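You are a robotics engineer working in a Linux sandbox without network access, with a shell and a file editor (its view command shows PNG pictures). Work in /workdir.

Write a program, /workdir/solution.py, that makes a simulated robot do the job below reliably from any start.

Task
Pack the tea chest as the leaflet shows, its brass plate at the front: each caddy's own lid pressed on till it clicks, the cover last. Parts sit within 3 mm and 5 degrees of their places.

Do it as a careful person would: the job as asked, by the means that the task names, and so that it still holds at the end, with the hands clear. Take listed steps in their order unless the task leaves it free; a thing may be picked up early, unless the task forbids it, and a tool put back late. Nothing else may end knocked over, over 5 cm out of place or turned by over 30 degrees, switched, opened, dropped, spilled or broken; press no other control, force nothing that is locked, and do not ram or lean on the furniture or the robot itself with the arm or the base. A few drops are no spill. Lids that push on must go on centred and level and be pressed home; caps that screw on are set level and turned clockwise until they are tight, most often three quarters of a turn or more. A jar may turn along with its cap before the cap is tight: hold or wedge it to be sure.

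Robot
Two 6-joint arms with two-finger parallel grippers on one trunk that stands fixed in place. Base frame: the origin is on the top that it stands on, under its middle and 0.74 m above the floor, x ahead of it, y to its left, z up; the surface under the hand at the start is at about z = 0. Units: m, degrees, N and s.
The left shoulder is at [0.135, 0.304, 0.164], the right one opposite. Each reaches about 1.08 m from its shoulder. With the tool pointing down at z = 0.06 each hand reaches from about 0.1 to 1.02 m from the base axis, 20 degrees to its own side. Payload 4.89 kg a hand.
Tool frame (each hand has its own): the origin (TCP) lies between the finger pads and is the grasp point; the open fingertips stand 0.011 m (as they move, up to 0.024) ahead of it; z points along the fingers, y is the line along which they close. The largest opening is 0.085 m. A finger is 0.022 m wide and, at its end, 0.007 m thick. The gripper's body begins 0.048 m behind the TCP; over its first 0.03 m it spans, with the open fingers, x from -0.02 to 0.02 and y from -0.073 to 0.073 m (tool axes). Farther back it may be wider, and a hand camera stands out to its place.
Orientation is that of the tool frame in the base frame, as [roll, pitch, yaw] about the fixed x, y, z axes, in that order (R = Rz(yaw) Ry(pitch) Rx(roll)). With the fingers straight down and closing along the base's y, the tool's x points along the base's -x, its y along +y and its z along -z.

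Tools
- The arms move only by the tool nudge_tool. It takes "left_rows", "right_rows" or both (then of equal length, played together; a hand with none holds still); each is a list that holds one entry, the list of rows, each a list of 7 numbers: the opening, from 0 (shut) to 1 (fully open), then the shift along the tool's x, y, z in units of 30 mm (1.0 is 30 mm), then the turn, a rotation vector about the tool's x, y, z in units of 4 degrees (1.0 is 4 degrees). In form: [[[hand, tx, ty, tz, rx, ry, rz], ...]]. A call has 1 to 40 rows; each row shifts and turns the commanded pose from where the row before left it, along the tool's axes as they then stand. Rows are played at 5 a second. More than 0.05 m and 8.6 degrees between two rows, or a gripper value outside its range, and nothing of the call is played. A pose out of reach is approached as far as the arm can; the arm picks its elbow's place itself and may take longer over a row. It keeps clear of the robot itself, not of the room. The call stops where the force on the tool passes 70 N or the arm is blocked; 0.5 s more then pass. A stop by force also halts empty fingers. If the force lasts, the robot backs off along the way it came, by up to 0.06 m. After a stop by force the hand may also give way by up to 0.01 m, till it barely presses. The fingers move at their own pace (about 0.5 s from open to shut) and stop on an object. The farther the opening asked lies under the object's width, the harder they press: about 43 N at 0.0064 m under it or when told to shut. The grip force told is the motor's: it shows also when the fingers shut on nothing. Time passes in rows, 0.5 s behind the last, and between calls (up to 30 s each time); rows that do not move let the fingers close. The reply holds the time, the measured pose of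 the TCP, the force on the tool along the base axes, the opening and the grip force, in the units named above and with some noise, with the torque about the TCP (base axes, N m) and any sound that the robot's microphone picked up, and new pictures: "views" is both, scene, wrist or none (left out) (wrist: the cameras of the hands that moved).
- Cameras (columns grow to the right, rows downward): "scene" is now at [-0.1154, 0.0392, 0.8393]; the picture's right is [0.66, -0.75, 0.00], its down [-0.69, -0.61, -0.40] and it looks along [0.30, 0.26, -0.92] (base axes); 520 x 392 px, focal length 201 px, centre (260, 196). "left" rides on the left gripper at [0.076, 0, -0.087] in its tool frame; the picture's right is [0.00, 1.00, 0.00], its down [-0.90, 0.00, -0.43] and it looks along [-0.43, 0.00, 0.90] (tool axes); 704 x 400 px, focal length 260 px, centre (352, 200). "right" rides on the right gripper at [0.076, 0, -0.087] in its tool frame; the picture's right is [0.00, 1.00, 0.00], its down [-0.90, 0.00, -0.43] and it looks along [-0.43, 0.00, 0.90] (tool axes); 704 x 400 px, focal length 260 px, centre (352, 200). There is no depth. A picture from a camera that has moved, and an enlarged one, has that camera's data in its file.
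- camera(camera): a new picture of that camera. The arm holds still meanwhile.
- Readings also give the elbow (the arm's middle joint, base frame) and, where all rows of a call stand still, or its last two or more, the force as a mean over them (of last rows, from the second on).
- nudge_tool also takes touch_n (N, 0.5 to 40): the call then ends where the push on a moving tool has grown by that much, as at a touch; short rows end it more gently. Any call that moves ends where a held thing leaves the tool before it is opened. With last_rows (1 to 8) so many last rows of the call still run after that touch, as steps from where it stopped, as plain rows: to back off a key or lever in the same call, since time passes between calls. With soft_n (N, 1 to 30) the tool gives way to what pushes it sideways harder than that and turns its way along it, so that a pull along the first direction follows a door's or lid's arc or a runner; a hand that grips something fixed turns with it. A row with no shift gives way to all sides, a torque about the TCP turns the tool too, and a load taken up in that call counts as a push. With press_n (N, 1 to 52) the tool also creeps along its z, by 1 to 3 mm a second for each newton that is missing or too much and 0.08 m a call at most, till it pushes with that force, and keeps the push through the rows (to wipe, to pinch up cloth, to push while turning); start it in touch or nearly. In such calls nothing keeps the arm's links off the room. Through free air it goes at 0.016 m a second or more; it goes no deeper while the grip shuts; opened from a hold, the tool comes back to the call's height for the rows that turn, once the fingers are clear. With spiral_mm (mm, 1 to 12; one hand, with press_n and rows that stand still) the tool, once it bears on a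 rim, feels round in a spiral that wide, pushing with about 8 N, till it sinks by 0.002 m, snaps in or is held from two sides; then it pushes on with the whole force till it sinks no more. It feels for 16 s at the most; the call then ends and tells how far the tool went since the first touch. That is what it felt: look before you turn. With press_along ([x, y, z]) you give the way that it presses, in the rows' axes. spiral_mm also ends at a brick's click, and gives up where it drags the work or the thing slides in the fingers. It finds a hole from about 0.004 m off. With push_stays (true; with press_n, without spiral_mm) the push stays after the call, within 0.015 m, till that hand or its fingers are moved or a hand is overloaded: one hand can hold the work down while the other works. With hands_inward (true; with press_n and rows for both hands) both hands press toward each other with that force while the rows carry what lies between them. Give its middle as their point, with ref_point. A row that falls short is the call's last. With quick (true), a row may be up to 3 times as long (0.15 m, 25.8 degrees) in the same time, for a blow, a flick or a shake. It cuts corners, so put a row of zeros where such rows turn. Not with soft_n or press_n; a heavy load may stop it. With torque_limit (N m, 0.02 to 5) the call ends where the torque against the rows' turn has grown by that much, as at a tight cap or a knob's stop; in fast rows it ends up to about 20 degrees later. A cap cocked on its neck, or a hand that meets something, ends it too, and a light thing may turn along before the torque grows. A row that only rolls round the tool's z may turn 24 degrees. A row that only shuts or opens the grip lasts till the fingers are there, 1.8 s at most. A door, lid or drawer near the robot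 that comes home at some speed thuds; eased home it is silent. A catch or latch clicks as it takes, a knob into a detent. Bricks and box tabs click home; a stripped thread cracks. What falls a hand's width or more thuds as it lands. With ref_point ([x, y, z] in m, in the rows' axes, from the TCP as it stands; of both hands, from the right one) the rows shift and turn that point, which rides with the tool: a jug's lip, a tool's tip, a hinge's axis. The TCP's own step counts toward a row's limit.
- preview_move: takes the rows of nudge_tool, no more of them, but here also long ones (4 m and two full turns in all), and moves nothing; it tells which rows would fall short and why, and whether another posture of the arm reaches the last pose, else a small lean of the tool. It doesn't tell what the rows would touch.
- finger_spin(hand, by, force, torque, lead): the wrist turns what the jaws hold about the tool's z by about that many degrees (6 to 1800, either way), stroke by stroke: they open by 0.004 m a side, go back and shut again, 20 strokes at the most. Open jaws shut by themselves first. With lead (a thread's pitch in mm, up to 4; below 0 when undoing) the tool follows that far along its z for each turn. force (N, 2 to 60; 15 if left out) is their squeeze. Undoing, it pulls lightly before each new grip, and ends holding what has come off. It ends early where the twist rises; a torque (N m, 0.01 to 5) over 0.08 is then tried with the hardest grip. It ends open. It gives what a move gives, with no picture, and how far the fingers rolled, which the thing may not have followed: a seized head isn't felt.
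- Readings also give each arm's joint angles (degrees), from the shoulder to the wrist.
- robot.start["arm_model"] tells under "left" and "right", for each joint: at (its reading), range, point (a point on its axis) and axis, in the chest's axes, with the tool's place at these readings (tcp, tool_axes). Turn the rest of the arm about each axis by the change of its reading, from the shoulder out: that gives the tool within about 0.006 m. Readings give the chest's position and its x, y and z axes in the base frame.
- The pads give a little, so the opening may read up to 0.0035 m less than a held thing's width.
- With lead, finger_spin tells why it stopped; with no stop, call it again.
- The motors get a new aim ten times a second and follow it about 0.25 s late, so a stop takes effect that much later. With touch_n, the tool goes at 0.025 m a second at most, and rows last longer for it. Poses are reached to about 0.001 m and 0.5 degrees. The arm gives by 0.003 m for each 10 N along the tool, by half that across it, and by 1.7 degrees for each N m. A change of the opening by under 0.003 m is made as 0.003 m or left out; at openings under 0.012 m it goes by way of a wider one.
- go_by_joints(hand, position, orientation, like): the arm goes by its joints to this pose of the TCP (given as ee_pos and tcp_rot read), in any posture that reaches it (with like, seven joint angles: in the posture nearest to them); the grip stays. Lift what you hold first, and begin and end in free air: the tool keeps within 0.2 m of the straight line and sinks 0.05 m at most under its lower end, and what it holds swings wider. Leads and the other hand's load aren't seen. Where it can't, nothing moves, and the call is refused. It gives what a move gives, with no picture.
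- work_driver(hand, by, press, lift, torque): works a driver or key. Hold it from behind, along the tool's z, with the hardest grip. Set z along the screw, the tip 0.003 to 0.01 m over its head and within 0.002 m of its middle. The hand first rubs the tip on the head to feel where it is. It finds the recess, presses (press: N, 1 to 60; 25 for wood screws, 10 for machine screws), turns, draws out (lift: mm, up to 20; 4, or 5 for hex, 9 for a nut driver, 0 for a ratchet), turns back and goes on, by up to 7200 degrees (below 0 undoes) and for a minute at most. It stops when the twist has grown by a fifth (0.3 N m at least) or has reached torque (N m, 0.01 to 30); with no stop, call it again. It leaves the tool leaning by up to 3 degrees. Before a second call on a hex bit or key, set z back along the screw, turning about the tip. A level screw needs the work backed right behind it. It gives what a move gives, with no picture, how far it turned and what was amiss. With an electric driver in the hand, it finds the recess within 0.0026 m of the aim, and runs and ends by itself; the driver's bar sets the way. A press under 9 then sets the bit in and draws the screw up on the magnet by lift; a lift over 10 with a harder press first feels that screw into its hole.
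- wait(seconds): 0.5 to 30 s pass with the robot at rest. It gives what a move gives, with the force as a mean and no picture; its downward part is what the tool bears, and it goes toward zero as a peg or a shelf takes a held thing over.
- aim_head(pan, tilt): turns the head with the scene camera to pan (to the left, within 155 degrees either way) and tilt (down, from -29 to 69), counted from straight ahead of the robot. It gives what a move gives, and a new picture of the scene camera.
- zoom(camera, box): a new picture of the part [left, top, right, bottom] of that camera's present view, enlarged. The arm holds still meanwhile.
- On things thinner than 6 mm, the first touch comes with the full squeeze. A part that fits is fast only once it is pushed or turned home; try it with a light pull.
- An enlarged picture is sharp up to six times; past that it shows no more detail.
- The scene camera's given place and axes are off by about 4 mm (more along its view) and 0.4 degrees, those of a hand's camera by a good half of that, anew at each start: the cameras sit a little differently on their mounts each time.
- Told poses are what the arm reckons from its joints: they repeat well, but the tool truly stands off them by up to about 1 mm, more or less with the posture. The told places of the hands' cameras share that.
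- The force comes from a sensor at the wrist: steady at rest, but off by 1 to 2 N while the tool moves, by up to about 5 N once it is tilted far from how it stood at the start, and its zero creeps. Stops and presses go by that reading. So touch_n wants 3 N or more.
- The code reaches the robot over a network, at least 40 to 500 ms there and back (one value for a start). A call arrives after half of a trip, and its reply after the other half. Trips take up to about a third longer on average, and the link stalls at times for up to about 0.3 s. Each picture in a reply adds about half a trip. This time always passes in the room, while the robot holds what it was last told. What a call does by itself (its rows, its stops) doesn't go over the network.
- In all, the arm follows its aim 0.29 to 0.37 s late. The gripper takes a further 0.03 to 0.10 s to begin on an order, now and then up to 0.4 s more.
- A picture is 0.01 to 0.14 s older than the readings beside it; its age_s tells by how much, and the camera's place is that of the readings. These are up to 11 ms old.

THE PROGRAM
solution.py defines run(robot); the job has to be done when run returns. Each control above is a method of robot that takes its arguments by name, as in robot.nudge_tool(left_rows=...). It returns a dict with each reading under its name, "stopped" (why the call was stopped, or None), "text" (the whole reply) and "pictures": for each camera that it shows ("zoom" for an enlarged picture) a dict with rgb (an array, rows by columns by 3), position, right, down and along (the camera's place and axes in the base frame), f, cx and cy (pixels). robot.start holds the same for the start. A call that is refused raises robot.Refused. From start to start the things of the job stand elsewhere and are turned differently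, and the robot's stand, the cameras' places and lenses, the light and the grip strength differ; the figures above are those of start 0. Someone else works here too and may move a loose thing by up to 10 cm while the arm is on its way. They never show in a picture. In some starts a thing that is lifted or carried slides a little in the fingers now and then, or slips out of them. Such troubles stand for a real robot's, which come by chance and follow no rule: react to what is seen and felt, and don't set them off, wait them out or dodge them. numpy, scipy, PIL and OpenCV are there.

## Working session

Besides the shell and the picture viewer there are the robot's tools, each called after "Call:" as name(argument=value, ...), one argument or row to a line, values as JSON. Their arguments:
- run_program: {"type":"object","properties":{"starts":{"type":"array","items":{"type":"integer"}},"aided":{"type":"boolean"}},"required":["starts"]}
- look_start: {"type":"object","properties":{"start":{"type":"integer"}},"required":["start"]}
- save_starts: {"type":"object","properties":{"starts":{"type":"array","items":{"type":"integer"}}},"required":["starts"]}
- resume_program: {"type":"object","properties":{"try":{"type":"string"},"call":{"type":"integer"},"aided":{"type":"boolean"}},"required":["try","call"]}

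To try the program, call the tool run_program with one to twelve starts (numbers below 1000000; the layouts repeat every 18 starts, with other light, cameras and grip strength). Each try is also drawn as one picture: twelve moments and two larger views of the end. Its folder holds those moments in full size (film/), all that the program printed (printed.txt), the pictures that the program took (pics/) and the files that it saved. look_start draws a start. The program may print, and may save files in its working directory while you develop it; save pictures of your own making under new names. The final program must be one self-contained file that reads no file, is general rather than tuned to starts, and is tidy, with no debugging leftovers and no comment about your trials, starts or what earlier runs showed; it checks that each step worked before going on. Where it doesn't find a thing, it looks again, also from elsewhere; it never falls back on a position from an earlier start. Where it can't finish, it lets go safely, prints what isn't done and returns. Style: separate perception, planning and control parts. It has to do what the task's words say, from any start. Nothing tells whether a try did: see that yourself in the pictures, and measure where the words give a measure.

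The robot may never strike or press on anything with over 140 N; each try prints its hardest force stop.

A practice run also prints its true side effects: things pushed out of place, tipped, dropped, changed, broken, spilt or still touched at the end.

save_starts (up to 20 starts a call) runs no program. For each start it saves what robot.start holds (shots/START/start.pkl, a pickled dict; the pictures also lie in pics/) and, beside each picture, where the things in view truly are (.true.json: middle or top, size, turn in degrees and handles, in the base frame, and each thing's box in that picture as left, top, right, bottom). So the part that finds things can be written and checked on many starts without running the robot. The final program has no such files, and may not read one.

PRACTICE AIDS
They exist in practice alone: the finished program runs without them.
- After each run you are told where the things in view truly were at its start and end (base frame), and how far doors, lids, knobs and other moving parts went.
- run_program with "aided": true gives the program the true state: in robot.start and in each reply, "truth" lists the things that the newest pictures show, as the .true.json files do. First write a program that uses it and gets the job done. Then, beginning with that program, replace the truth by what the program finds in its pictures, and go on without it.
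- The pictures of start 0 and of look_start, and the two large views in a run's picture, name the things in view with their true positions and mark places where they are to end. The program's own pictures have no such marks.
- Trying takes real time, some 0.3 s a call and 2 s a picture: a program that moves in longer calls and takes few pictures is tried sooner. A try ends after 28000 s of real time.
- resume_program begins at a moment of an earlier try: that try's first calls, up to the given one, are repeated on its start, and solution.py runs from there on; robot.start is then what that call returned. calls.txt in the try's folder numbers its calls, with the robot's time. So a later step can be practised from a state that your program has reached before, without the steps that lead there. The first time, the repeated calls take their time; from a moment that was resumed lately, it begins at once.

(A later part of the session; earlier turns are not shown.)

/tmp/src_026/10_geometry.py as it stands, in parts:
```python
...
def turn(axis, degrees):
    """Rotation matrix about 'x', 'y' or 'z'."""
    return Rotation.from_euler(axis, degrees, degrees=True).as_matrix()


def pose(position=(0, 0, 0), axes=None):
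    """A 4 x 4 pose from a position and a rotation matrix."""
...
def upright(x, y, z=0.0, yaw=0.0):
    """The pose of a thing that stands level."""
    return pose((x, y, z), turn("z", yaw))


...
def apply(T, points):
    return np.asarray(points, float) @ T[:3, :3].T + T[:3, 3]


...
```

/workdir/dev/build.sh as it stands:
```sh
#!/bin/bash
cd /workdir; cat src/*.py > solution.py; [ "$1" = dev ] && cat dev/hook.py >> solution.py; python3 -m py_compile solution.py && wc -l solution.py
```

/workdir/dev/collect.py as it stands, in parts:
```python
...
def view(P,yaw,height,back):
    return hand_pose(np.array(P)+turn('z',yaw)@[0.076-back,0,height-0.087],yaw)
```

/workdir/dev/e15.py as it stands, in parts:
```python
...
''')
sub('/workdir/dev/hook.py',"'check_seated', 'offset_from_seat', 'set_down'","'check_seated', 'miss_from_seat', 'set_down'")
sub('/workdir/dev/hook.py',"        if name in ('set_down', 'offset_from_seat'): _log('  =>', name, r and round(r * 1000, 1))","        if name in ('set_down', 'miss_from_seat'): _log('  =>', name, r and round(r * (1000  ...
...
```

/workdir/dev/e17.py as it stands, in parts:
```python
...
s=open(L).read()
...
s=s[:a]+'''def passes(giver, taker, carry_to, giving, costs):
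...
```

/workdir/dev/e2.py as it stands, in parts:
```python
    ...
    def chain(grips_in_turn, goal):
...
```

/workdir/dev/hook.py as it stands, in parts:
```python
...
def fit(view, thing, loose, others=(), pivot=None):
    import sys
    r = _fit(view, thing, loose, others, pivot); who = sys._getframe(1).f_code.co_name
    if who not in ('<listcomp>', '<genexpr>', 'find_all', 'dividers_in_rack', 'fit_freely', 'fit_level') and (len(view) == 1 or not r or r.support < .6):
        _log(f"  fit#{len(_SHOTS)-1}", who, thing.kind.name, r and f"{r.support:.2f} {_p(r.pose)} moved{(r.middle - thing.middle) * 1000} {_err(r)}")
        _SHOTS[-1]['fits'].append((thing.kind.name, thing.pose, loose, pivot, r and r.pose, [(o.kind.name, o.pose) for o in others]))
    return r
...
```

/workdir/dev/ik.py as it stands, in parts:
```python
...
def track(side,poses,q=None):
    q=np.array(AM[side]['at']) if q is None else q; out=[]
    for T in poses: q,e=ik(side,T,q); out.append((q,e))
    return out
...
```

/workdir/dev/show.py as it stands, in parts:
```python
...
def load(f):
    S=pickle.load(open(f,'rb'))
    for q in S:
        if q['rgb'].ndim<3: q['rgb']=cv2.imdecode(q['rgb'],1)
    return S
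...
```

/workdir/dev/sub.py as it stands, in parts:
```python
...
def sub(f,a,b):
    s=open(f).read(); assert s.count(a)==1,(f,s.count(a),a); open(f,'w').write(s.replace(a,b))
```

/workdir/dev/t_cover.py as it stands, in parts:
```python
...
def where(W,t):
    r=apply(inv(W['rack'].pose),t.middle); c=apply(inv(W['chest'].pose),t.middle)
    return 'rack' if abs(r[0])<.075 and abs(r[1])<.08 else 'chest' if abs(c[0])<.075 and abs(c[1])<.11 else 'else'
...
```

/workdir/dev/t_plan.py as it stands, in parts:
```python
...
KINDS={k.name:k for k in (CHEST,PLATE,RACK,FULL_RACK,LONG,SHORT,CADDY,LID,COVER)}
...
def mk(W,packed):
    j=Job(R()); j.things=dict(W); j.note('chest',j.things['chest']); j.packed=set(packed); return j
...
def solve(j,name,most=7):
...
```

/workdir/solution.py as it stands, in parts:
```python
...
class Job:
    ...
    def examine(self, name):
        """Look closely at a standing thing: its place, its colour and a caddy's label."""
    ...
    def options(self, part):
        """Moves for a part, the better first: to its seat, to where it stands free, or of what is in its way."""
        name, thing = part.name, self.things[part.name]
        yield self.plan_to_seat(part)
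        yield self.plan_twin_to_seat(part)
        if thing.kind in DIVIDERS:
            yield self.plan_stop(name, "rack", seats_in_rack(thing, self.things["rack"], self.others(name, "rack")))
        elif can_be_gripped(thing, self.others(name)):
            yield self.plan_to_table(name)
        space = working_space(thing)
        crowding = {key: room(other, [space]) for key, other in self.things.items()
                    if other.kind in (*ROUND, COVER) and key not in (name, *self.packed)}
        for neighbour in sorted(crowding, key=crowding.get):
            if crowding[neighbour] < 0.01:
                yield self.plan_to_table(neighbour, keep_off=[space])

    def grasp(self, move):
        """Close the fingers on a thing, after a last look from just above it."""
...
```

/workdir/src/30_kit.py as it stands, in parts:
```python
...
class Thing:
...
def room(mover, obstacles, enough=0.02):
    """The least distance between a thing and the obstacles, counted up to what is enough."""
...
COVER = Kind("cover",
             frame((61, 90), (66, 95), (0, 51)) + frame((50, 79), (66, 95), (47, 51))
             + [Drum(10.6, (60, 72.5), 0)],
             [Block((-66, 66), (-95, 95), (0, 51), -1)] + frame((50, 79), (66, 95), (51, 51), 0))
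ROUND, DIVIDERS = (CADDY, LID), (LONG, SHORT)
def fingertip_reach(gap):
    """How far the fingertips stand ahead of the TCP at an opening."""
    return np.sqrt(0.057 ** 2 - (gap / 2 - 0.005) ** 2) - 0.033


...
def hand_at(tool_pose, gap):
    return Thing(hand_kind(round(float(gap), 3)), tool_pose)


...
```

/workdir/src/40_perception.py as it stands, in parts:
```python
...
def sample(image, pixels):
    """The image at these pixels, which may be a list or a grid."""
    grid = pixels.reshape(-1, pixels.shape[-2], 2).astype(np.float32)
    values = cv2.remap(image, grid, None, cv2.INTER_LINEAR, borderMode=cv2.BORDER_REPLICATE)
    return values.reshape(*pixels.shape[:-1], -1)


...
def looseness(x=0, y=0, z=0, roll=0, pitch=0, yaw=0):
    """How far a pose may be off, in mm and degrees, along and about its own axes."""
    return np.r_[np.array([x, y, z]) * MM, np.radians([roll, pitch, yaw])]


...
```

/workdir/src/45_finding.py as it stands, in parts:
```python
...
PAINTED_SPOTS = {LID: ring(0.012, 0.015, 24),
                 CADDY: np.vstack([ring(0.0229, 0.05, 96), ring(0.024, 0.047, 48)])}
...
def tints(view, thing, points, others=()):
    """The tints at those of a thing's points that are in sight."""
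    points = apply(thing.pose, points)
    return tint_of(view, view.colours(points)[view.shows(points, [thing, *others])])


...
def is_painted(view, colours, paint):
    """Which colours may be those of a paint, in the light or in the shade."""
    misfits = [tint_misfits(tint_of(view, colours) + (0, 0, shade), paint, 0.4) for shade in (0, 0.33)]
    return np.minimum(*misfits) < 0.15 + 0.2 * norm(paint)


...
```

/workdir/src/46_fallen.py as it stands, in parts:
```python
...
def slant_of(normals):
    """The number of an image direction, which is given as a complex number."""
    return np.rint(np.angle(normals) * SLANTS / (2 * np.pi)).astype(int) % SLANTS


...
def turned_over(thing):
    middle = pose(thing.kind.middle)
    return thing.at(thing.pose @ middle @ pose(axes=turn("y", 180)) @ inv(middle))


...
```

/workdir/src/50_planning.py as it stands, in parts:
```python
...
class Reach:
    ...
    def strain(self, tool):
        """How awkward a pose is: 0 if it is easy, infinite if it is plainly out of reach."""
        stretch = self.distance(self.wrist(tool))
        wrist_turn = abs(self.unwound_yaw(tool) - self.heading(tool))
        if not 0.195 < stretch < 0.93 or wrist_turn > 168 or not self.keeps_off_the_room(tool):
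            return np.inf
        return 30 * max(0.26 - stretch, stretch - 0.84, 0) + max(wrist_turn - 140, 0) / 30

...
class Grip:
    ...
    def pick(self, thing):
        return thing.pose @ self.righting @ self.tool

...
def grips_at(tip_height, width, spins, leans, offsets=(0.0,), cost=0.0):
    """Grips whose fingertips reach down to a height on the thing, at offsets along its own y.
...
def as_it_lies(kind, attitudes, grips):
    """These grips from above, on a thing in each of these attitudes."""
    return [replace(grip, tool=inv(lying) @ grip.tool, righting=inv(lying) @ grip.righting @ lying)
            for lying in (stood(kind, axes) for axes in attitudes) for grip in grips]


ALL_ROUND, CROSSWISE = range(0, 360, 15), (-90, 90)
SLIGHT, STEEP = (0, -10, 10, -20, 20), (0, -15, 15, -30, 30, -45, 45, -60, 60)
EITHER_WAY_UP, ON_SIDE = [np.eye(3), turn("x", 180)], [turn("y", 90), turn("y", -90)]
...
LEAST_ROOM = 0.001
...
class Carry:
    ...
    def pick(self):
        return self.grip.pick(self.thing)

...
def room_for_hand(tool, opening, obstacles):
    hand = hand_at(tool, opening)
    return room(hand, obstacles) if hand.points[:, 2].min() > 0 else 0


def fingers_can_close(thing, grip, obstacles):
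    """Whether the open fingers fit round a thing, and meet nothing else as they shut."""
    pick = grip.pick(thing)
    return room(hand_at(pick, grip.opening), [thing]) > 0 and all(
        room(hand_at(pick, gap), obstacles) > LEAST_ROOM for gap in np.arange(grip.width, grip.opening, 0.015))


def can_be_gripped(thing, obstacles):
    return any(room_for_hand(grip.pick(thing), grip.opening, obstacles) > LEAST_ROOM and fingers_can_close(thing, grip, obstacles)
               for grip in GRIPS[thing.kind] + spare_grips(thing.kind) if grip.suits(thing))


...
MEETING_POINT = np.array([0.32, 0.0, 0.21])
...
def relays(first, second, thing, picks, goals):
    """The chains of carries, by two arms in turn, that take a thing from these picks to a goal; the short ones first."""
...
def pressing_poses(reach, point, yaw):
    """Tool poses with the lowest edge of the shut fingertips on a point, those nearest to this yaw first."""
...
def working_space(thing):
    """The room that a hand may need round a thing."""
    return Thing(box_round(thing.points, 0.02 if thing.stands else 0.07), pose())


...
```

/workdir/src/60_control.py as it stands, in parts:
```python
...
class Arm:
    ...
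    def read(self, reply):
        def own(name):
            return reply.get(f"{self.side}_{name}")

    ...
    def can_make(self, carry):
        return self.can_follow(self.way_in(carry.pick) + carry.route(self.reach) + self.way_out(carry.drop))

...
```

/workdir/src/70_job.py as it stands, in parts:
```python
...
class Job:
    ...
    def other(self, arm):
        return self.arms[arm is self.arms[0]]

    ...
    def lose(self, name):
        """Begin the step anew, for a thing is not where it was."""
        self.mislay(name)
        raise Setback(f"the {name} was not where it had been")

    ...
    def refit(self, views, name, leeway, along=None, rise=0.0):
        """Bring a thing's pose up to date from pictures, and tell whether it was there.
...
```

View /workdir/pics/a.png

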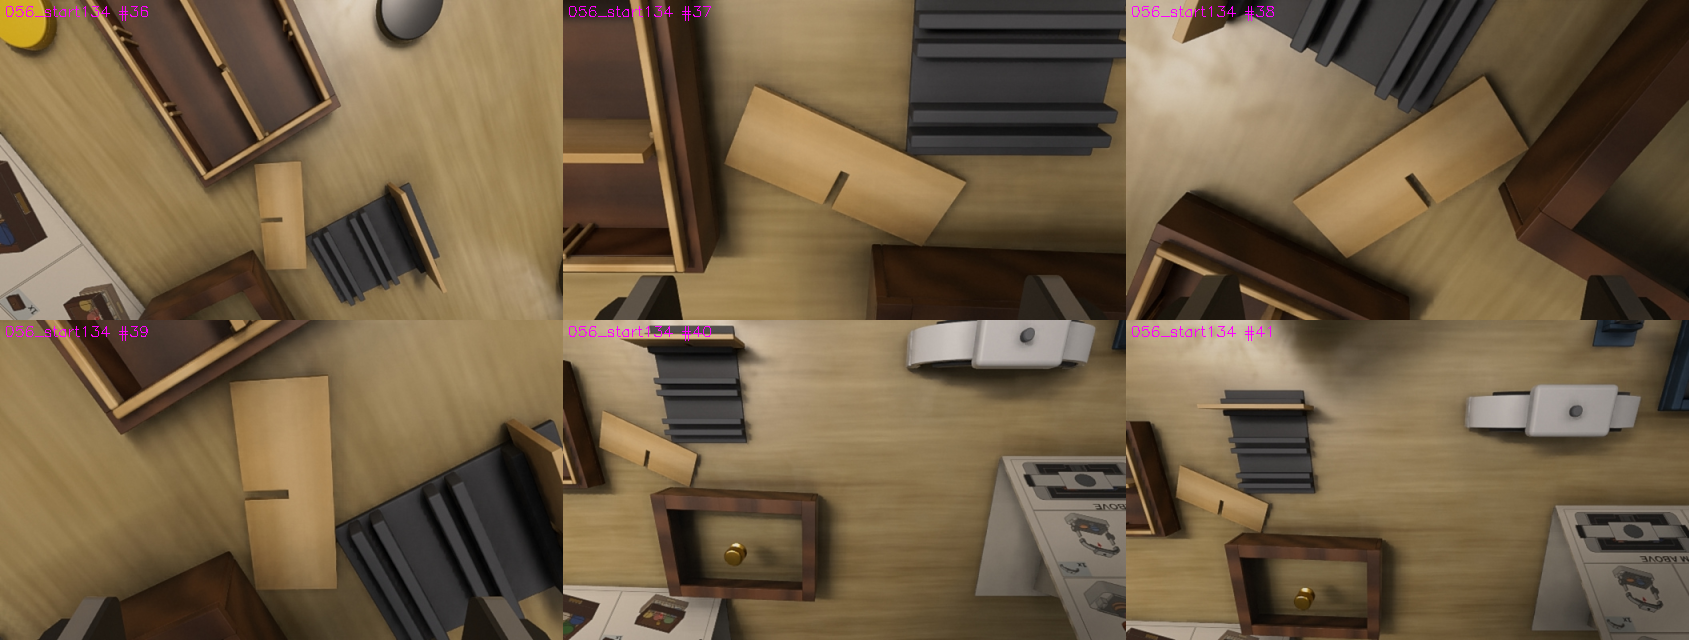

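```bash
cd /workdir/dev; cat > t_134.py <<'E'
exec(open('t_plan.py').read().split("if __name__")[0])
L=pickle.load(open('/workdir/runs/056_start134/log.pkl','rb'))
q=L[41]
print([ (t['name'],np.round(t.get('centre',[0]),3),t.get('turn')) for t in (q['truth'] or []) if 'cover' in t['name']])
W={k:Thing(KINDS[a],b) for k,(a,b) in q['things'].items() if a in KINDS}
for c in (None,upright(0.477,0.302,0,0)):
    if c is not None: W['cover']=Thing(COVER,c)
    t0=time.time()
    print(solve(mk(W,{'long divider'}),'first short divider'),time.time()-t0)
E
python3 t_134.py | cut -c1-300; grep -n "cover" /workdir/runs/056_start134/log.txt | head -8 | cut -c1-200; cat /workdir/src/46_fallen.py | head -150
```

```text
[]
['cover>tab l:w22 0/0y-4>0/0y-0 ', 'rack l:w44g -0/12y65>0/45y-150 r:w4 -0/45y30>0/0y90 ', 'SEAT'] 3.871053695678711
['rack l:w44g -0/12y65>0/45y-150 r:w4 -0/45y30>0/0y90 ', 'SEAT'] 2.543100357055664
83:[106 190s] plan_to_table cover
127:[195 365s] plan_to_table cover
154:[263 505s] plan_to_table cover
181:[331 645s] plan_to_table cover
208:[399 785s] plan_to_table cover
235:[467 921s] plan_to_table cover
262:[535 1058s] plan_to_table cover
289:[603 1196s] plan_to_table cover


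# ---------------------------------------------------------------- perception: things in any attitude

SLANTS = 24     # a picture's edges are sorted by so many directions of their normals


def slant_of(normals):
    """The number of an image direction, which is given as a complex number."""
    return np.rint(np.angle(normals) * SLANTS / (2 * np.pi)).astype(int) % SLANTS


class EdgeMap:
    """The sharp edges in a picture that border on a paint and belong to no known thing."""

    def __init__(self, view, paint, known):
        self.view = view
        slope = view.contrast[0] + 1j * view.contrast[1]
        power, doubled = (np.abs(slope) ** 2).mean(axis=-1), (slope ** 2).mean(axis=-1)
        self.normals = np.exp(0.5j * np.angle(gaussian_filter(doubled, 1)))
        pixels = np.moveaxis(np.indices(power.shape)[::-1], 0, -1)
        across = np.stack([self.normals.real, self.normals.imag], axis=-1)
        crest = power >= np.maximum(*[sample(power, pixels + side * across)[..., 0] for side in (-1, 1)])
        sharp = power > 1.3 * gaussian_filter(power, 2.5) + 1.5 * FAINT_EDGE ** 2
        straight = np.abs(gaussian_filter(doubled, 2.5)) > 0.6 * gaussian_filter(power, 2.5)
        inward = [np.where(crest & sharp & straight & is_painted(view, sample(view.image, pixels + 2.5 * side * across), paint),
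                           slant_of(side * self.normals), np.nan) for side in (-1, 1)]
        explained = self.outlines_of(known)
        self.distances = np.array([
            distance_from((np.abs(wrap(np.array(inward) - slant, SLANTS)) <= 1).any(axis=0)
                          & (distance_from(np.abs(wrap(explained - slant, SLANTS / 2)) <= 2) > 2.5))
            for slant in range(SLANTS)])

    def outlines_of(self, things):
        """The slant of these things' outlines, at the pixels where they run."""
        slants = np.full(self.normals.shape, np.nan)
        for thing in things:
            outline = Outline(self.view, thing, [other for other in things if other is not thing], 0)
            if len(outline.points):
                slants[self.cells(outline.pixels)] = slant_of(outline.normals @ (1, 1j))
        return slants

    def cells(self, pixels):
        """Rows and columns."""
        return tuple(np.moveaxis(np.clip(np.rint(pixels), 0, self.view.size - 1).astype(int), -1, 0)[::-1])

    def planes(self, points):
        """The normals of the planes through the eye in which the edges seen at these points lie."""
        normals = self.normals[self.cells(self.view.project(points))] * self.on_edge(points)
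        along = np.column_stack([-normals.imag, normals.real, 0 * normals.real]) @ self.view.pose[:3, :3].T
        return unit(np.cross(points - self.view.eye, along))

    def on_edge(self, points):
        pixels = self.view.project(points)
        return self.view.holds(pixels) & (self.distances.min(axis=0) <= 1)[self.cells(pixels)]

    def overlap(self, kind, middles, axes, blur):
        """For each of many poses, the share of a kind's outline that lies on edges."""
        camera = self.view.pose
        axes, middles = camera[:3, :3].T @ axes, apply(inv(camera), middles)
        ways, points, directions = outline_table(kind)
        nearest = np.argmin(np.einsum("ni,nij->nj", middles, axes) @ ways.T, axis=1)
        points, directions = [column[nearest] @ axes.transpose(0, 2, 1) for column in (points, directions)]
        rays = (points + middles[:, None]) / (points[..., 2:] + middles[:, None, 2:])
        normals = (directions - directions[..., 2:] * rays) @ (1j, -1, 0)
        pixels = rays[..., :2] * self.view.f + self.view.centre
        nearness = 1 / (1 + (self.distances[(slant_of(normals), *self.cells(pixels))] / blur) ** 2)
        return np.mean(np.minimum(np.abs(normals), 1) * np.where(self.view.holds(pixels), nearness, 0.25), axis=1)


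@lru_cache
def outline_table(kind):
    """Ways toward an eye, and for each some points of the outline, counted from the middle, with
    the direction in which it runs clockwise there."""
    ways, table = unit(np.random.default_rng(0).standard_normal((300, 3))), []
    for eye in kind.middle + 0.3 * ways:
        points, directions, inward, _ = kind.outline(eye)
        sense = np.sign((np.cross(directions, inward) * (points - eye)).sum(axis=1, keepdims=True))
        table.append(np.array([points - kind.middle, sense * directions])[:, np.linspace(0, len(points) - 1, 30).astype(int)])
    return ways, *np.swapaxes(table, 0, 1)


def edges_in_space(maps, spot, radius, chance):
    """Points near a spot, with their directions, where all pictures that frame them agree on an edge."""
    points = chance.uniform((-radius, -radius, 0), (radius, radius, 0.12), (1500000, 3)) + (*spot[:2], 0)
    for edge_map in maps:
        points = points[edge_map.on_edge(points) | ~edge_map.view.frames(points)]
    points = points[np.sum([edge_map.view.frames(points) for edge_map in maps], axis=0) > 1]
    _, spreads, directions = np.linalg.svd(np.stack([edge_map.planes(points) for edge_map in maps], axis=1))
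    agreed = (spreads[:, 1] > 0.1) & (spreads[:, 2:] < 0.1).all(axis=1)
    return points[agreed], directions[agreed, 2]


def clearance_near(spot, known):
    """A quick function that tells how far points lie from the table and the known things."""
    cell, corner, size = 3 * MM, np.r_[spot[:2] - 0.3, -0.018], np.array([200, 200, 50])
    points = corner + cell * np.indices(size).reshape(3, -1).T
    grid = points[:, 2].copy()
    for thing in known:
        near = norm(points - thing.middle, axis=1) < thing.kind.radius + 0.01
        grid[near] = np.minimum(grid[near], distance_to([thing], points[near]))
    return lambda asked: grid[np.ravel_multi_index(np.rint((asked - corner) / cell).astype(int).T, size, "clip").T]


def axes_along(directions, chance):
    """Axes whose x runs along each direction, rolled at random."""
    sideways = unit(np.cross(directions, chance.standard_normal(directions.shape)))
    return np.stack([directions, sideways, np.cross(directions, sideways)], axis=-1)


def play_under(kind):
    """How deep a kind may seem to lie in known things: the cover pushes aside what it falls on."""
    return 0.007 if kind is COVER else 0.003


def rough_poses(maps, kind, spot, radius, known):
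    """Poses near a spot in which a kind rests on something with its outline on edges, the likeliest first."""
    chance = np.random.default_rng(0)
    anchors, bearings = edges_in_space(maps, spot, radius + kind.radius, chance)
    if not len(anchors):
        return
    clearance = clearance_near(spot, known)
    hull = kind.points[::1 + len(kind.points) // 60] - kind.middle

    def scores(middles, axes, blur):
        gaps = clearance(middles[:, None] + hull @ axes.transpose(0, 2, 1)).min(axis=1)
        return (np.mean([edge_map.overlap(kind, middles, axes, blur) for edge_map in maps], axis=0)
                - 20 * np.clip(np.abs(gaps) - 0.003, 0, 0.015))

    points, directions = [column.reshape(-1, 3) for column in outline_table(kind)[1:]]
    there, own = chance.integers(len(anchors), size=80000), chance.integers(len(points), size=80000)
    axes = axes_along(bearings[there], chance) @ axes_along(directions[own], chance).transpose(0, 2, 1)
    middles = anchors[there] - np.einsum("nij,nj->ni", axes, points[own])
    ranked = np.argsort(-scores(middles, axes, 4))[:4000]
    best = ranked[np.unique(np.rint(middles[ranked] / (7 * MM)), axis=0, return_index=True)[1]]
    best = ranked[np.isin(ranked, best)][:700]
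    middles, axes = middles[best], axes[best]
    for width in np.geomspace(4, 0.7, 70):
        shifts, turns = width * MM * chance.standard_normal((2, *middles.shape))
        tried = middles + 0.5 * shifts, Rotation.from_rotvec(0.7 * turns / kind.radius).as_matrix() @ axes
        better = scores(*tried, 1 + width) > scores(middles, axes, 1 + width)
        middles[better], axes[better] = tried[0][better], tried[1][better]
    taken = []
    for index in np.argsort(-scores(middles, axes, 1.7)):
        thing = Thing(kind, pose(middles[index], axes[index]) @ pose(-kind.middle))
        fresh = all(distance_to([other], thing.points).max() > 0.006 for other in taken)
        if fresh and room(thing, known) > -play_under(kind) - 0.001:
            taken.append(thing)
            yield thing
```

```bash
cd /workdir/dev; cat sub.py; cat > e20.py <<'E'
from sub import *
sub(J,'''            if crowding[neighbour] < 0.01:
                yield self.plan_to_table''','''            if crowding[neighbour] < 0.01:
                if self.things[neighbour].stands:
                    self.examine(neighbour)
                yield self.plan_to_table''')
E
python3 e20.py; cd ..; dev/build.sh; awk 'length>120' solution.py | wc -l; awk '{ if (length>m) m=length } END {print m}' solution.py; cat > dev/unused.py <<'E'
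import ast,re,collections
src=open('/workdir/solution.py').read(); t=ast.parse(src)
uses=collections.Counter(n.id for n in ast.walk(t) if isinstance(n,ast.Name) and isinstance(n.ctx,ast.Load))
uses.update(n.attr for n in ast.walk(t) if isinstance(n,ast.Attribute) and isinstance(n.ctx,ast.Load))
for n in ast.walk(t):
    if isinstance(n,(ast.FunctionDef,ast.ClassDef)) and not uses[n.name] and not n.name.startswith('__'): print('def',n.name)
    if isinstance(n,(ast.Import,ast.ImportFrom)):
        for a in n.names:
            if not uses[a.asname or a.name]: print('import',a.name)
    if isinstance(n,ast.Name) and isinstance(n.ctx,ast.Store) and not uses[n.id] and n.id!='_': print('name',n.id,n.lineno)
    if isinstance(n,ast.Attribute) and isinstance(n.ctx,ast.Store) and not uses[n.attr]: print('attr',n.attr,n.lineno)
    if isinstance(n,ast.FunctionDef):
        loc=collections.Counter(m.id for m in ast.walk(n) if isinstance(m,ast.Name) and isinstance(m.ctx,ast.Load))
        for a in n.args.args+n.args.kwonlyargs:
            if a.arg not in loc and a.arg!='self': print('arg',n.name,a.arg)
        for m in ast.walk(n):
            if isinstance(m,ast.Name) and isinstance(m.ctx,ast.Store) and m.id not in loc and m.id!='_': print('local',n.name,m.id)
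E
python3 dev/unused.py; cat src/00_header.py src/60_control.py
```

```text
P,F,L,C,J,K,G,S=['/workdir/src/'+n+'.py' for n in ('40_perception','45_finding','50_planning','60_control','70_job','30_kit','10_geometry','20_shapes')]
def sub(f,a,b):
    s=open(f).read(); assert s.count(a)==1,(f,s.count(a),a); open(f,'w').write(s.replace(a,b))
2611 solution.py
23
130
attr torque 1651
"""Pack the tea chest as its leaflet shows: dividers, caddies, lids, cover.

The parts of this file: geometry, shapes, the kit, perception, planning, control, the job.
Lengths are in metres, angles in degrees and forces in newtons. A pose is a 4 x 4 matrix in
the base frame. A thing's own origin is the middle of its foot, and its front faces its own -x.
"""
from dataclasses import dataclass, field, replace
from functools import cached_property, lru_cache
from itertools import combinations, islice, product

import cv2
import numpy as np
from numpy.linalg import inv, norm
from scipy.fft import fft2, ifft2
from scipy.ndimage import gaussian_filter, maximum_filter, maximum_filter1d, uniform_filter1d
from scipy.optimize import least_squares, linear_sum_assignment
from scipy.spatial.transform import Rotation

MM = 0.001
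FINGERS_DOWN = np.diag([-1.0, 1.0, -1.0])


# ---------------------------------------------------------------- control

class Setback(Exception):
    """A step went wrong in a way that a fresh look and another try may mend."""


class Arm:
    """One arm with its gripper and its camera."""
    WIDEST = 0.085
    PICTURE = np.array([704.0, 400.0])

    def __init__(self, robot, side):
        self.robot, self.side, self.reach = robot, side, Reach(side)
        self.mount_error = None
        self.opening = self.WIDEST
        self.station = 0        # where it is parked, if it is
        self.travel_height = TRAVEL_HEIGHT
        self.sounds = ""
        self.posture = [float(angle) for angle in robot.start[f"{side}_joint angles"]]
        self.read(robot.start)
        self.aim, self.aim_known = self.tool, True      # the commanded pose, reckoned from the rows

    def read(self, reply):
        def own(name):
            return reply.get(f"{self.side}_{name}")

        self.tool = pose(own("ee_pos"), Rotation.from_euler("xyz", own("tcp_rot"), degrees=True).as_matrix())
        self.gap = own("finger_gap")
        self.force = np.array(own("wrist_force") if own("mean force") is None else own("mean force"))
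        self.torque = np.array(own("wrist_torque"))
        self.sounds += str(reply.get("heard") or "")

    def rows(self, poses):
        steps = [inv(before) @ after for before, after in zip([self.aim, *poses], poses)]
        rows = [[min(self.opening / self.WIDEST, 1), *step[:3, 3] / 0.03,
                 *np.degrees(rotation_vector(step[:3, :3])) / 4] for step in steps]
        return {f"{self.side}_rows": [np.array(rows).tolist()]}

    def can_follow(self, legs):
        """Whether the arm could run through these legs of poses, clear of the robot itself."""
        thinned = ([tool for leg in legs for tool in leg[::-stride][::-1]] for stride in range(1, 20))
        poses = next(poses for poses in thinned if len(poses) <= 40)
        return not poses or "every row is in reach" in self.robot.preview_move(**self.rows(poses))["text"]

    def way_in(self, tool):
        near = backed_off(tool, APPROACH)
        return [*self.route(near), line(near, tool)]

    def way_out(self, tool):
        clear = backed_off(tool, APPROACH)
        return [line(tool, clear), line(clear, at_height(clear, max(clear[2, 3], self.travel_height)))]

    def can_work_at(self, tool):
        return self.can_follow(self.way_in(tool) + self.way_out(tool))

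    def can_make(self, carry):
        return self.can_follow(self.way_in(carry.pick) + carry.route(self.reach) + self.way_out(carry.drop))

    def follow(self, poses, **options):
        """Run through poses, and tell why the arm stopped early if it did."""
        for first in range(0, len(poses), 40):
            batch = poses[first:first + 40]
            reply = self.robot.nudge_tool(**self.rows(batch), **options)
            self.read(reply)
            fell_short = self.aim_known and norm(self.tool[:3, 3] - batch[-1][:3, 3]) > 0.012
            if reply["stopped"] or fell_short or "press_n" in options:
                self.aim, self.aim_known = self.tool, False
                return reply["stopped"] or ("it fell short" if fell_short else None)
            self.aim = self.tool if "out of reach" in reply["text"] else batch[-1]
        return None

    def run(self, poses, **options):
        stopped = self.follow(poses, **options)
        if stopped:
            raise Setback(f"the {self.side} arm stopped: {stopped}")

    def go(self, target, rest=0, **options):
        """Move in a straight line, then stand still for some rows."""
        self.run(line(self.aim, target) + [target] * rest, **options)

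    def get_clear(self, target):
        """Go straight into free air. There the readings tell the aim, if a stop or a press left it unknown."""
        self.go(target, rest=0 if self.aim_known else 3)
        if not self.aim_known:
            self.aim, self.aim_known = self.tool, True

    def rise(self, height=None):
        self.get_clear(at_height(self.aim, max(self.aim[2, 3], height or self.travel_height)))

    def route(self, target, height=None):
        return self.reach.route(self.aim, target, height or self.travel_height)

    def fly(self, target, height=None):
        """Go to a pose through free air, and there bring the reckoned aim nearer to the readings."""
        self.run([tool for leg in self.route(target, height) for tool in leg] + [target])
        slip = inv(self.aim) @ self.tool
        self.aim = self.aim @ twist(0.3 * np.r_[slip[:3, 3], rotation_vector(slip[:3, :3])])

    def try_to_fly(self, target, height=None):
        possible = self.can_follow(self.route(target, height))
        if possible:
            self.fly(target, height)
        return possible

    def go_by_joints(self, target):
        """Go to a pose to which the usual route is barred, and arrive in the usual posture."""
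        self.rise(0.22)
        angles = Rotation.from_matrix(target[:3, :3]).as_euler("xyz", degrees=True)
        self.read(self.robot.go_by_joints(hand=self.side, position=target[:3, 3].tolist(),
                                          orientation=angles.tolist(), like=self.posture))
        self.aim, self.aim_known = self.tool, False
        self.get_clear(target)

    def park(self, station):
        """Turn away from the work, at least as far as this station."""
        while self.station < station:
            target = self.reach.parked(self.station + 1)
            if not self.try_to_fly(target):
                self.go_by_joints(target)
            self.station += 1

    def come_back(self):
        while self.station > 1:
            self.fly(self.reach.parked(self.station - 1))
            self.station -= 1
        self.station = 0

    def set_opening(self, opening):
        self.opening = opening
        self.run([self.aim])

    def close_on(self, pick, grip):
        """Slide the open fingers round a thing and shut them."""
        if grip.grounded:
            touched = self.follow(line(self.aim, shifted(pick, dz=-0.005)), touch_n=3)
            if self.tool[2, 3] > pick[2, 3] + 0.005:
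                raise Setback("the fingers met something on the way down")
            if touched and abs(pick[2, 1]) > 0.03:
                self.follow(line(self.aim, levelled(self.aim, grip.opening)), touch_n=3)
            advance = fingertip_reach(grip.width) - fingertip_reach(grip.opening)
            self.go(shifted(self.aim, dz=advance if touched else 0))
        else:
            self.go(pick, touch_n=6)
        self.set_opening(0)
        if not max(grip.width - 0.004, 0.002) < self.gap < grip.width + 0.003:
            raise Setback("the fingers did not close on it")

    def let_go(self, opening, distance=APPROACH):
        """Open the fingers, and draw them out along their length."""
        self.set_opening(opening)
        self.get_clear(backed_off(self.aim, distance))

    def holds(self):
        return self.opening == 0 and self.gap > 0.002

    def heard_click(self):
        return "snap" in self.sounds or "click" in self.sounds

    def picture(self, box):
        reply = self.robot.zoom(camera=self.side, box=[float(edge) for edge in box])
        return View(reply["pictures"]["zoom"], hand_at(self.tool, self.gap),
                    np.zeros(6) if self.mount_error is None else self.mount_error)

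    def look_at(self, *things):
        """A picture enlarged round these things."""
        seen = apply(inv(self.tool @ HAND_CAMERA), np.vstack([thing.points for thing in things]))
        pixels = np.clip(self.PICTURE / 2 + FOCAL_LENGTH * seen[:, :2] / seen[:, 2:], 0, self.PICTURE)
        low, high = pixels.min(axis=0) - 18, pixels.max(axis=0) + 18
        half = self.PICTURE / 2 * np.clip(((high - low) / self.PICTURE).max(), 0.42, 1)
        middle = np.clip((low + high) / 2, half, self.PICTURE - half)
        return self.picture([*(middle - half), *(middle + half)])


# Heights above its seat at which a part may catch on a rim of the chest, a caddy or the rack.
LIP, RIBS, BARS = 0.033, 0.0285, 0.014
RIMS = {LONG: (LIP, RIBS), SHORT: (0.044, LIP, RIBS, 0.022), CADDY: (0.044,), LID: (0.010,), COVER: (0.008,)}
SEATED_WITHIN = 0.0028
JAMMED_WITHIN = 0.018       # a divider that is held askew jams in its grooves, and comes free once it is let go of


class Feeler:
    """Lowers a held part toward its seat in small steps, and reads the force after each."""
    STEP = 1.0 * MM
    CAUGHT = 2.0

    def __init__(self, arm, kind, in_hand, seat):
        self.arm, self.kind, self.in_hand, self.seat = arm, kind, in_hand, seat
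        self.axes = turn("z", np.degrees(np.arctan2(seat[1, 0], seat[0, 0])))       # level, with the seat's x
        self.aside, self.height, self.tilt = np.zeros(2), 0.0, 0.0
        self.unloaded = self.force = np.zeros(3)

    def tool(self):
        above_seat = shifted(self.seat, *self.axes @ (*self.aside, self.height))
        return above_seat @ pose(axes=turn("x", self.tilt)) @ inv(self.in_hand)

    def feel(self, rest=2, **options):
        """Go to the pose that is set, and tell how hard the part is pushed up there."""
        arm, target = self.arm, self.tool()
        arm.follow(line(arm.aim, target) + [target] * rest, **options)
        if not arm.holds():
            raise Setback("it left the fingers")
        self.force = arm.force @ self.axes - self.unloaded
        return self.force[2]

    def height_now(self):
        return self.height + self.arm.tool[2, 3] - self.tool()[2, 3]

    def lower(self, rims):
        """Lower the part past these rims until it rests, and tell how far above its seat that is."""
        self.height = max(rims, default=0) + 0.008
        self.feel(rest=4)
        self.unloaded = self.force
        if LIP in rims:
            self.dip_one_end([rim for rim in rims if rim > LIP])
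        for rim in rims:
            self.pass_rim(rim)
        self.height = 0.001
        self.feel(touch_n=5)
        self.height = self.height_now() - 0.002
        while self.feel() < 3.2 and self.height > -0.012:
            self.height -= 0.002
        highest = JAMMED_WITHIN if LIP in rims else SEATED_WITHIN if rims == RIMS[COVER] else 0.007
        if not -0.008 < self.height_now() < highest:
            raise Setback(f"it came to rest {self.height_now() / MM:.0f} mm above its seat")
        return self.height_now()

    def dip_one_end(self, rims_above):
        """Bring a divider in aslant, until its lower end meets the chest's wall, and then level it."""
        rise, level = 0.004, (LIP + RIBS) / 2
        slant = np.degrees(rise / self.kind.points[:, 1].max())
        end = 1 if inv(self.in_hand)[1, 3] > 0 else -1
        self.aside[1], self.tilt = -0.004 * end, -slant * end
        for rim in rims_above:
            self.pass_rim(rim)
        self.height = level + rise
        while self.feel() > self.CAUGHT and self.height < LIP + 2 * rise:
            self.height += self.STEP
        before = self.force[1]
        while (before - self.force[1]) * end < 1.3 and self.aside[1] * end < 0.0045:
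            self.aside[1] += self.STEP * end
            self.feel()
        if (before - self.force[1]) * end < 1.3:
            self.aside[1] = 0
        self.height, self.tilt = self.height - rise, 0.0
        self.feel()

    def pass_rim(self, rim):
        """Creep past a rim, feeling round for the way in wherever the part catches."""
        steps_left = 8 if self.kind in ROUND else 24
        while self.height > rim - 0.0034:
            self.height = min(self.height - 1.2 * MM, rim)
            while (push := self.feel()) > 5.5 and self.height < rim + 0.006:
                self.height += self.STEP
            caught_at = self.aside
            for step in self.steps_round()[:steps_left] if push > self.CAUGHT else ():
                self.aside, steps_left = caught_at + step, steps_left - 1
                if self.feel() < push / 2:
                    break
            if self.force[2] > max(self.CAUGHT, push / 2):
                raise Setback("it caught on a rim")
            self.aside = self.aside + 0.5 * self.STEP * np.trunc(np.clip(self.force[:2] / 1.5, -1, 1))

    def steps_round(self):
        """Steps aside from where the part is caught, the likelier ways in first."""
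        hint = 0.2 * np.clip(self.force[:2], -1, 1)
        at_groove = RIBS - 0.004 < self.height < LIP - 0.004 or self.height < BARS + 0.003
        effort = (1, 2.5) if self.kind in DIVIDERS and at_groove else (1, 1)
        steps = np.array([step for step in product(range(-3, 4), repeat=2) if any(step)])
        return self.STEP * steps[np.argsort(norm(steps * effort, axis=1) - steps @ hint)]


def press_down(arm, tool, forces):
    """Press straight down at this pose with each force in turn until a click, and tell the height reached."""
    arm.set_opening(0)
    arm.sounds = ""
    arm.follow(line(arm.aim, shifted(tool, dz=-0.002)), touch_n=4)
    down = (arm.aim[:3, :3].T @ (0, 0, -1)).tolist()
    for force in forces:
        arm.follow([arm.aim] * 6, press_n=force, press_along=down)
        if arm.heard_click():
            break
    return arm.tool[2, 3] - tool[2, 3]


def nudge(arm, start, end):
    """Come down beside a thing with the shut fingertips, and push it along."""
    arm.set_opening(0)
    if arm.follow(line(arm.aim, shifted(start, dz=-0.002)), touch_n=3):
        arm.go(shifted(arm.aim, dz=0.0015))
    arm.follow(line(arm.aim, shifted(arm.aim, *(end - start)[:3, 3])), touch_n=8)
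    arm.follow(line(arm.aim, shifted(arm.aim, *0.005 * unit((start - end)[:3, 3]))))
```

```bash
cd /workdir; grep -n "torque" dev/hook*.py | cut -c1-150; awk 'length>120 {print FILENAME":"FNR": "$0}' src/*.py
```

```text
dev/hook.py:55:    if poses and (len(poses) > 1 and poses[-1] is poses[-2] or k): _log('      at', _p(s.tool), 'aim', poses[-1][:3, 3] * 1000, 'F', s.
dev/hook_cover2.py:12:        print(what, arm.force, np.round(arm.torque * 100), d[:3, 3] * 1000, np.degrees(rotation_vector(d[:3, :3]))[2].round(1), 
dev/hook_insert.py:6:    r = _feel(s, *a, **k); _log('    feel', s.aside * 1000, f"h{s.height*1000:.1f} t{s.tilt:.1f} F", s.force, 'M', np.round(s.arm
src/45_finding.py:284:             choices.append([fit([view], guess, looseness(1, 3), [*others, rack, *(g for g in guesses if g is not guess)])
src/46_fallen.py:26:         inward = [np.where(crest & sharp & straight & is_painted(view, sample(view.image, pixels + 2.5 * side * across), paint),
src/46_fallen.py:79:         table.append(np.array([points - kind.middle, sense * directions])[:, np.linspace(0, len(points) - 1, 30).astype(int)])
src/46_fallen.py:208:     seen = np.vstack([tints(view, way, PAINTED_SPOTS[thing.kind]) for view in views for way in (thing, turned_over(thing))])
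src/50_planning.py:208:         return apply(self.pick(thing), [(0, side * self.opening / 2, fingertip_reach(self.opening)) for side in (-1, 1)])
src/50_planning.py:267:         return (as_it_lies(kind, EITHER_WAY_UP, [grip for tip in tips for grip in grips_at(tip, 0.048, ALL_ROUND, STEEP)])
src/50_planning.py:271:     by_faces = [grip for tip, cost in ((0.017, 0), (0.03, 1.5)) for grip in grips_at(tip, 0.004, CROSSWISE, STEEP, offsets, cost)]
src/50_planning.py:272:     by_faces += [replace(grip, opening=0.088 * np.sin(np.radians(angle)) + 0.011, righting=pose(axes=turn("y", way * angle)))
src/50_planning.py:347:     return any(room_for_hand(grip.pick(thing), grip.opening, obstacles) > LEAST_ROOM and fingers_can_close(thing, grip, obstacles)
src/50_planning.py:384:         failures = sum(np.exp(-(norm(tips - pair) / 0.03) ** 2) for before in self.shunned for pair in (before, before[::-1]))
src/50_planning.py:425:             if all(room(there, self.obstacles) > -0.0015 for there in track) and can_be_gripped(track[0], self.obstacles):
src/50_planning.py:429:                           for tool in pressing_poses(self.reach, spot, yaw) if room(hand_at(tool, 0), [divider]) > 0.002)
src/50_planning.py:444:     leaning, _ = Rotation.align_vectors([(0, 0, -1), (0, -giver.sign, 0)], [giving.way + taking.way, giving.way - taking.way])
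src/50_planning.py:445:     poses = {yaw: upright(*MEETING_POINT, yaw) @ pose(axes=leaning.as_matrix()) @ pose(-kind.middle) for yaw in (0, -30, 30)}
src/50_planning.py:446:     strains = {yaw: giver.strain(there @ giving.tool) + taker.strain(there @ taking.tool) for yaw, there in poses.items()}
src/50_planning.py:459:     """The chains of carries, by two arms in turn, that take a thing from these picks to a goal; the short ones first."""
src/70_job.py:203:         return [name for name, thing in self.things.items() if name not in ("chest", "rack", *self.packed) and thing.stands
src/70_job.py:212:         loose = looseness(leeway, leeway if along is None else along, rise, yaw=0 if thing.kind in ROUND else leeway / 2)
src/70_job.py:271:         loose = {key: other for key, other in self.things.items() if other.kind is thing.kind and key not in self.packed}
src/70_job.py:320:             chains = list(islice((chain for chain in relays(*choosers, thing, picks, goals) if giver.can_make(chain[0])), 30))
src/70_job.py:352:         if part.name not in names or len(names) < 2 or thing.stands or room(thing, [working_space(self.things["chest"])]) < 0:
src/70_job.py:509:         if move.base and not self.refit([view], move.base, 2, rise=0.7 * (move.base == "chest")) and move.base != "rack":
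src/70_job.py:603:         """By how many mm a packed part misses its seat, or degrees if that is more for a caddy; None if it is not seen."""
```

```bash
cd /workdir; cp -r src dev/backup/src_057; sed -n 272,289p src/45_finding.py; sed -n 203,214p src/46_fallen.py; sed -n 55p dev/hook.py
```

```text
    return {name: candidates[index] for name, index in zip(names, order)}


def dividers_in_rack(view, others):
    """The rack, its long divider, and the short ones from the nearer on; None if they are not all seen."""
    for full in find_all(view, FULL_RACK, others)[:1]:
        rack = Thing(RACK, full.pose)
        slots = [full.pose @ upright(x, 0, 0.004) for x in RACK_SLOTS]
        choices = []
        for long_slot in slots:
            in_order = sorted(slots, key=lambda slot: apart(slot, long_slot))
            guesses = [Thing(kind, slot) for kind, slot in zip((LONG, SHORT, SHORT), in_order)]
            choices.append([fit([view], guess, looseness(1, 3), [*others, rack, *(g for g in guesses if g is not guess)])
                            for guess in guesses])
        whole = [dividers for dividers in choices if all(dividers)]
        if whole:
            return rack, *max(whole, key=lambda dividers: sum(divider.support for divider in dividers))
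    return None
    return 0.0


def has_paint(views, thing, paint):
    """Whether no other paint explains a caddy's or a lid's tint better, whichever way up it is."""
    seen = np.vstack([tints(view, way, PAINTED_SPOTS[thing.kind]) for view in views for way in (thing, turned_over(thing))])
    return len(seen) > 0 and tint_misfits(np.median(seen, axis=0), [paint, *PAINTS.values()], 0.5).argmin() == 0


def shows_wood(views, divider, known):
    """Whether a good part of a divider's face is in sight, and looks like its wood on the whole."""
    ys = np.linspace(-0.93, 0.93, 12) * divider.kind.points[:, 1].max()
    if poses and (len(poses) > 1 and poses[-1] is poses[-2] or k): _log('      at', _p(s.tool), 'aim', poses[-1][:3, 3] * 1000, 'F', s.force, 'M', np.round(s.torque * 100), *k.values())
```

```bash
cd /workdir/dev; cat > e21.py <<'E'
from sub import *
A='/workdir/src/46_fallen.py'
sub(C,'''        self.torque = np.array(own("wrist_torque"))\n''','')
sub('/workdir/dev/hook.py',''', 'M', np.round(s.torque * 100)''','')
sub(F,'''            choices.append([fit([view], guess, looseness(1, 3), [*others, rack, *(g for g in guesses if g is not guess)])
                            for guess in guesses])''','''            choices.append([fit([view], guess, looseness(1, 3), [*others, rack, *guesses[:slot], *guesses[slot + 1:]])
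                            for slot, guess in enumerate(guesses)])''')
sub(A,'''        inward = [np.where(crest & sharp & straight & is_painted(view, sample(view.image, pixels + 2.5 * side * across), paint),
                           slant_of(side * self.normals), np.nan) for side in (-1, 1)]''',
'''        painted = {side: is_painted(view, sample(view.image, pixels + 2.5 * side * across), paint) for side in (-1, 1)}
        inward = [np.where(crest & sharp & straight & painted[side], slant_of(side * self.normals), np.nan)
                  for side in (-1, 1)]''')
sub(A,'''        table.append(np.array([points - kind.middle, sense * directions])[:, np.linspace(0, len(points) - 1, 30).astype(int)])''',
'''        kept = np.linspace(0, len(points) - 1, 30).astype(int)
        table.append(np.array([points - kind.middle, sense * directions])[:, kept])''')
sub(A,'''    seen = np.vstack([tints(view, way, PAINTED_SPOTS[thing.kind]) for view in views for way in (thing, turned_over(thing))])''',
'''    either_way = thing, turned_over(thing)
    seen = np.vstack([tints(view, way, PAINTED_SPOTS[thing.kind]) for view in views for way in either_way])''')
sub(L,'''        return apply(self.pick(thing), [(0, side * self.opening / 2, fingertip_reach(self.opening)) for side in (-1, 1)])''',
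'''        tips = [(0, side * self.opening / 2, fingertip_reach(self.opening)) for side in (-1, 1)]
        return apply(self.pick(thing), tips)''')
sub(L,'''        return (as_it_lies(kind, EITHER_WAY_UP, [grip for tip in tips for grip in grips_at(tip, 0.048, ALL_ROUND, STEEP)])
''','''        on_end = [grip for tip in tips for grip in grips_at(tip, 0.048, ALL_ROUND, STEEP)]
        return (as_it_lies(kind, EITHER_WAY_UP, on_end)
''')
sub(L,'''    by_faces = [grip for tip, cost in ((0.017, 0), (0.03, 1.5)) for grip in grips_at(tip, 0.004, CROSSWISE, STEEP, offsets, cost)]
    by_faces += [replace(grip, opening=0.088 * np.sin(np.radians(angle)) + 0.011, righting=pose(axes=turn("y", way * angle)))
''','''    by_faces = [grip for tip, cost in ((0.017, 0), (0.03, 1.5))
                for grip in grips_at(tip, 0.004, CROSSWISE, STEEP, offsets, cost)]
    by_faces += [replace(grip, opening=0.088 * np.sin(np.radians(angle)) + 0.011,
                         righting=pose(axes=turn("y", way * angle)))
''')
sub(L,'''    return any(room_for_hand(grip.pick(thing), grip.opening, obstacles) > LEAST_ROOM and fingers_can_close(thing, grip, obstacles)
''','''    return any(room_for_hand(grip.pick(thing), grip.opening, obstacles) > LEAST_ROOM
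               and fingers_can_close(thing, grip, obstacles)
''')
sub(L,'''        failures = sum(np.exp(-(norm(tips - pair) / 0.03) ** 2) for before in self.shunned for pair in (before, before[::-1]))''',
'''        failures = sum(np.exp(-(norm(tips - pair) / 0.03) ** 2)
                       for before in self.shunned for pair in (before, before[::-1]))''')
sub(L,'''            if all(room(there, self.obstacles) > -0.0015 for there in track) and can_be_gripped(track[0], self.obstacles):
''','''            slides_freely = all(room(there, self.obstacles) > -0.0015 for there in track)
            if slides_freely and can_be_gripped(track[0], self.obstacles):
''')
sub(L,'''                          for tool in pressing_poses(self.reach, spot, yaw) if room(hand_at(tool, 0), [divider]) > 0.002)
''','''                          for tool in pressing_poses(self.reach, spot, yaw)
                          if room(hand_at(tool, 0), [divider]) > 0.002)
''')
sub(L,'''    leaning, _ = Rotation.align_vectors([(0, 0, -1), (0, -giver.sign, 0)], [giving.way + taking.way, giving.way - taking.way])
    poses = {yaw: upright(*MEETING_POINT, yaw) @ pose(axes=leaning.as_matrix()) @ pose(-kind.middle) for yaw in (0, -30, 30)}
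    strains = {yaw: giver.strain(there @ giving.tool) + taker.strain(there @ taking.tool) for yaw, there in poses.items()}
''','''    leaning, _ = Rotation.align_vectors([(0, 0, -1), (0, -giver.sign, 0)],
                                        [giving.way + taking.way, giving.way - taking.way])
    about_middle = pose(axes=leaning.as_matrix()) @ pose(-kind.middle)
    poses = {yaw: upright(*MEETING_POINT, yaw) @ about_middle for yaw in (0, -30, 30)}
    strains = {yaw: giver.strain(poses[yaw] @ giving.tool) + taker.strain(poses[yaw] @ taking.tool) for yaw in poses}
''')
sub(L,'''"""The chains of carries, by two arms in turn, that take a thing from these picks to a goal; the short ones first."""''',
'''"""The chains of carries, by two arms in turn, that take a thing from these picks to a goal; short ones first."""''')
sub(J,'''        return [name for name, thing in self.things.items() if name not in ("chest", "rack", *self.packed) and thing.stands
                and sum(''','''        return [name for name, thing in self.things.items() if name not in ("chest", "rack", *self.packed)
                and thing.stands and sum(''')
sub(J,'''        loose = looseness(leeway, leeway if along is None else along, rise, yaw=0 if thing.kind in ROUND else leeway / 2)
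''','''        along = leeway if along is None else along
        loose = looseness(leeway, along, rise, yaw=0 if thing.kind in ROUND else leeway / 2)
''')
sub(J,'''        loose = {key: other for key, other in self.things.items() if other.kind is thing.kind and key not in self.packed}
''','''        loose = {key: other for key, other in self.things.items()
                 if other.kind is thing.kind and key not in self.packed}
''')
sub(J,'''            chains = list(islice((chain for chain in relays(*choosers, thing, picks, goals) if giver.can_make(chain[0])), 30))
''','''            begun = (chain for chain in relays(*choosers, thing, picks, goals) if giver.can_make(chain[0]))
            chains = list(islice(begun, 30))
''')
sub(J,'''        if part.name not in names or len(names) < 2 or thing.stands or room(thing, [working_space(self.things["chest"])]) < 0:
''','''        at_the_chest = room(thing, [working_space(self.things["chest"])]) < 0
        if part.name not in names or len(names) < 2 or thing.stands or at_the_chest:
''')
sub(J,'''        if move.base and not self.refit([view], move.base, 2, rise=0.7 * (move.base == "chest")) and move.base != "rack":
            self.lose("chest")''','''        base_seen = move.base and self.refit([view], move.base, 2, rise=0.7 * (move.base == "chest"))
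        if not base_seen and move.base not in (None, "rack"):
            self.lose("chest")''')
sub(J,'''"""By how many mm a packed part misses its seat, or degrees if that is more for a caddy; None if it is not seen."""''',
'''"""By how many mm a packed part misses its seat (a caddy: or degrees, if more); None if it is not seen."""''')
E
python3 e21.py; cd ..; dev/build.sh;  awk 'length>120 {print FILENAME":"FNR": "$0}' src/*.py; python3 dev/unused.py; cd dev; python3 t_134.py | cut -c1-200; cd ..; dev/build.sh dev; python3 -c "import solution"
```

```text
2628 solution.py
[]
['cover>tab l:w22 0/0y-4>0/0y-0 ', 'rack l:w44g -0/12y65>0/45y-150 r:w4 -0/45y30>0/0y90 ', 'SEAT'] 4.011349439620972
['rack l:w44g -0/12y65>0/45y-150 r:w4 -0/45y30>0/0y90 ', 'SEAT'] 2.5741214752197266
2715 solution.py
```

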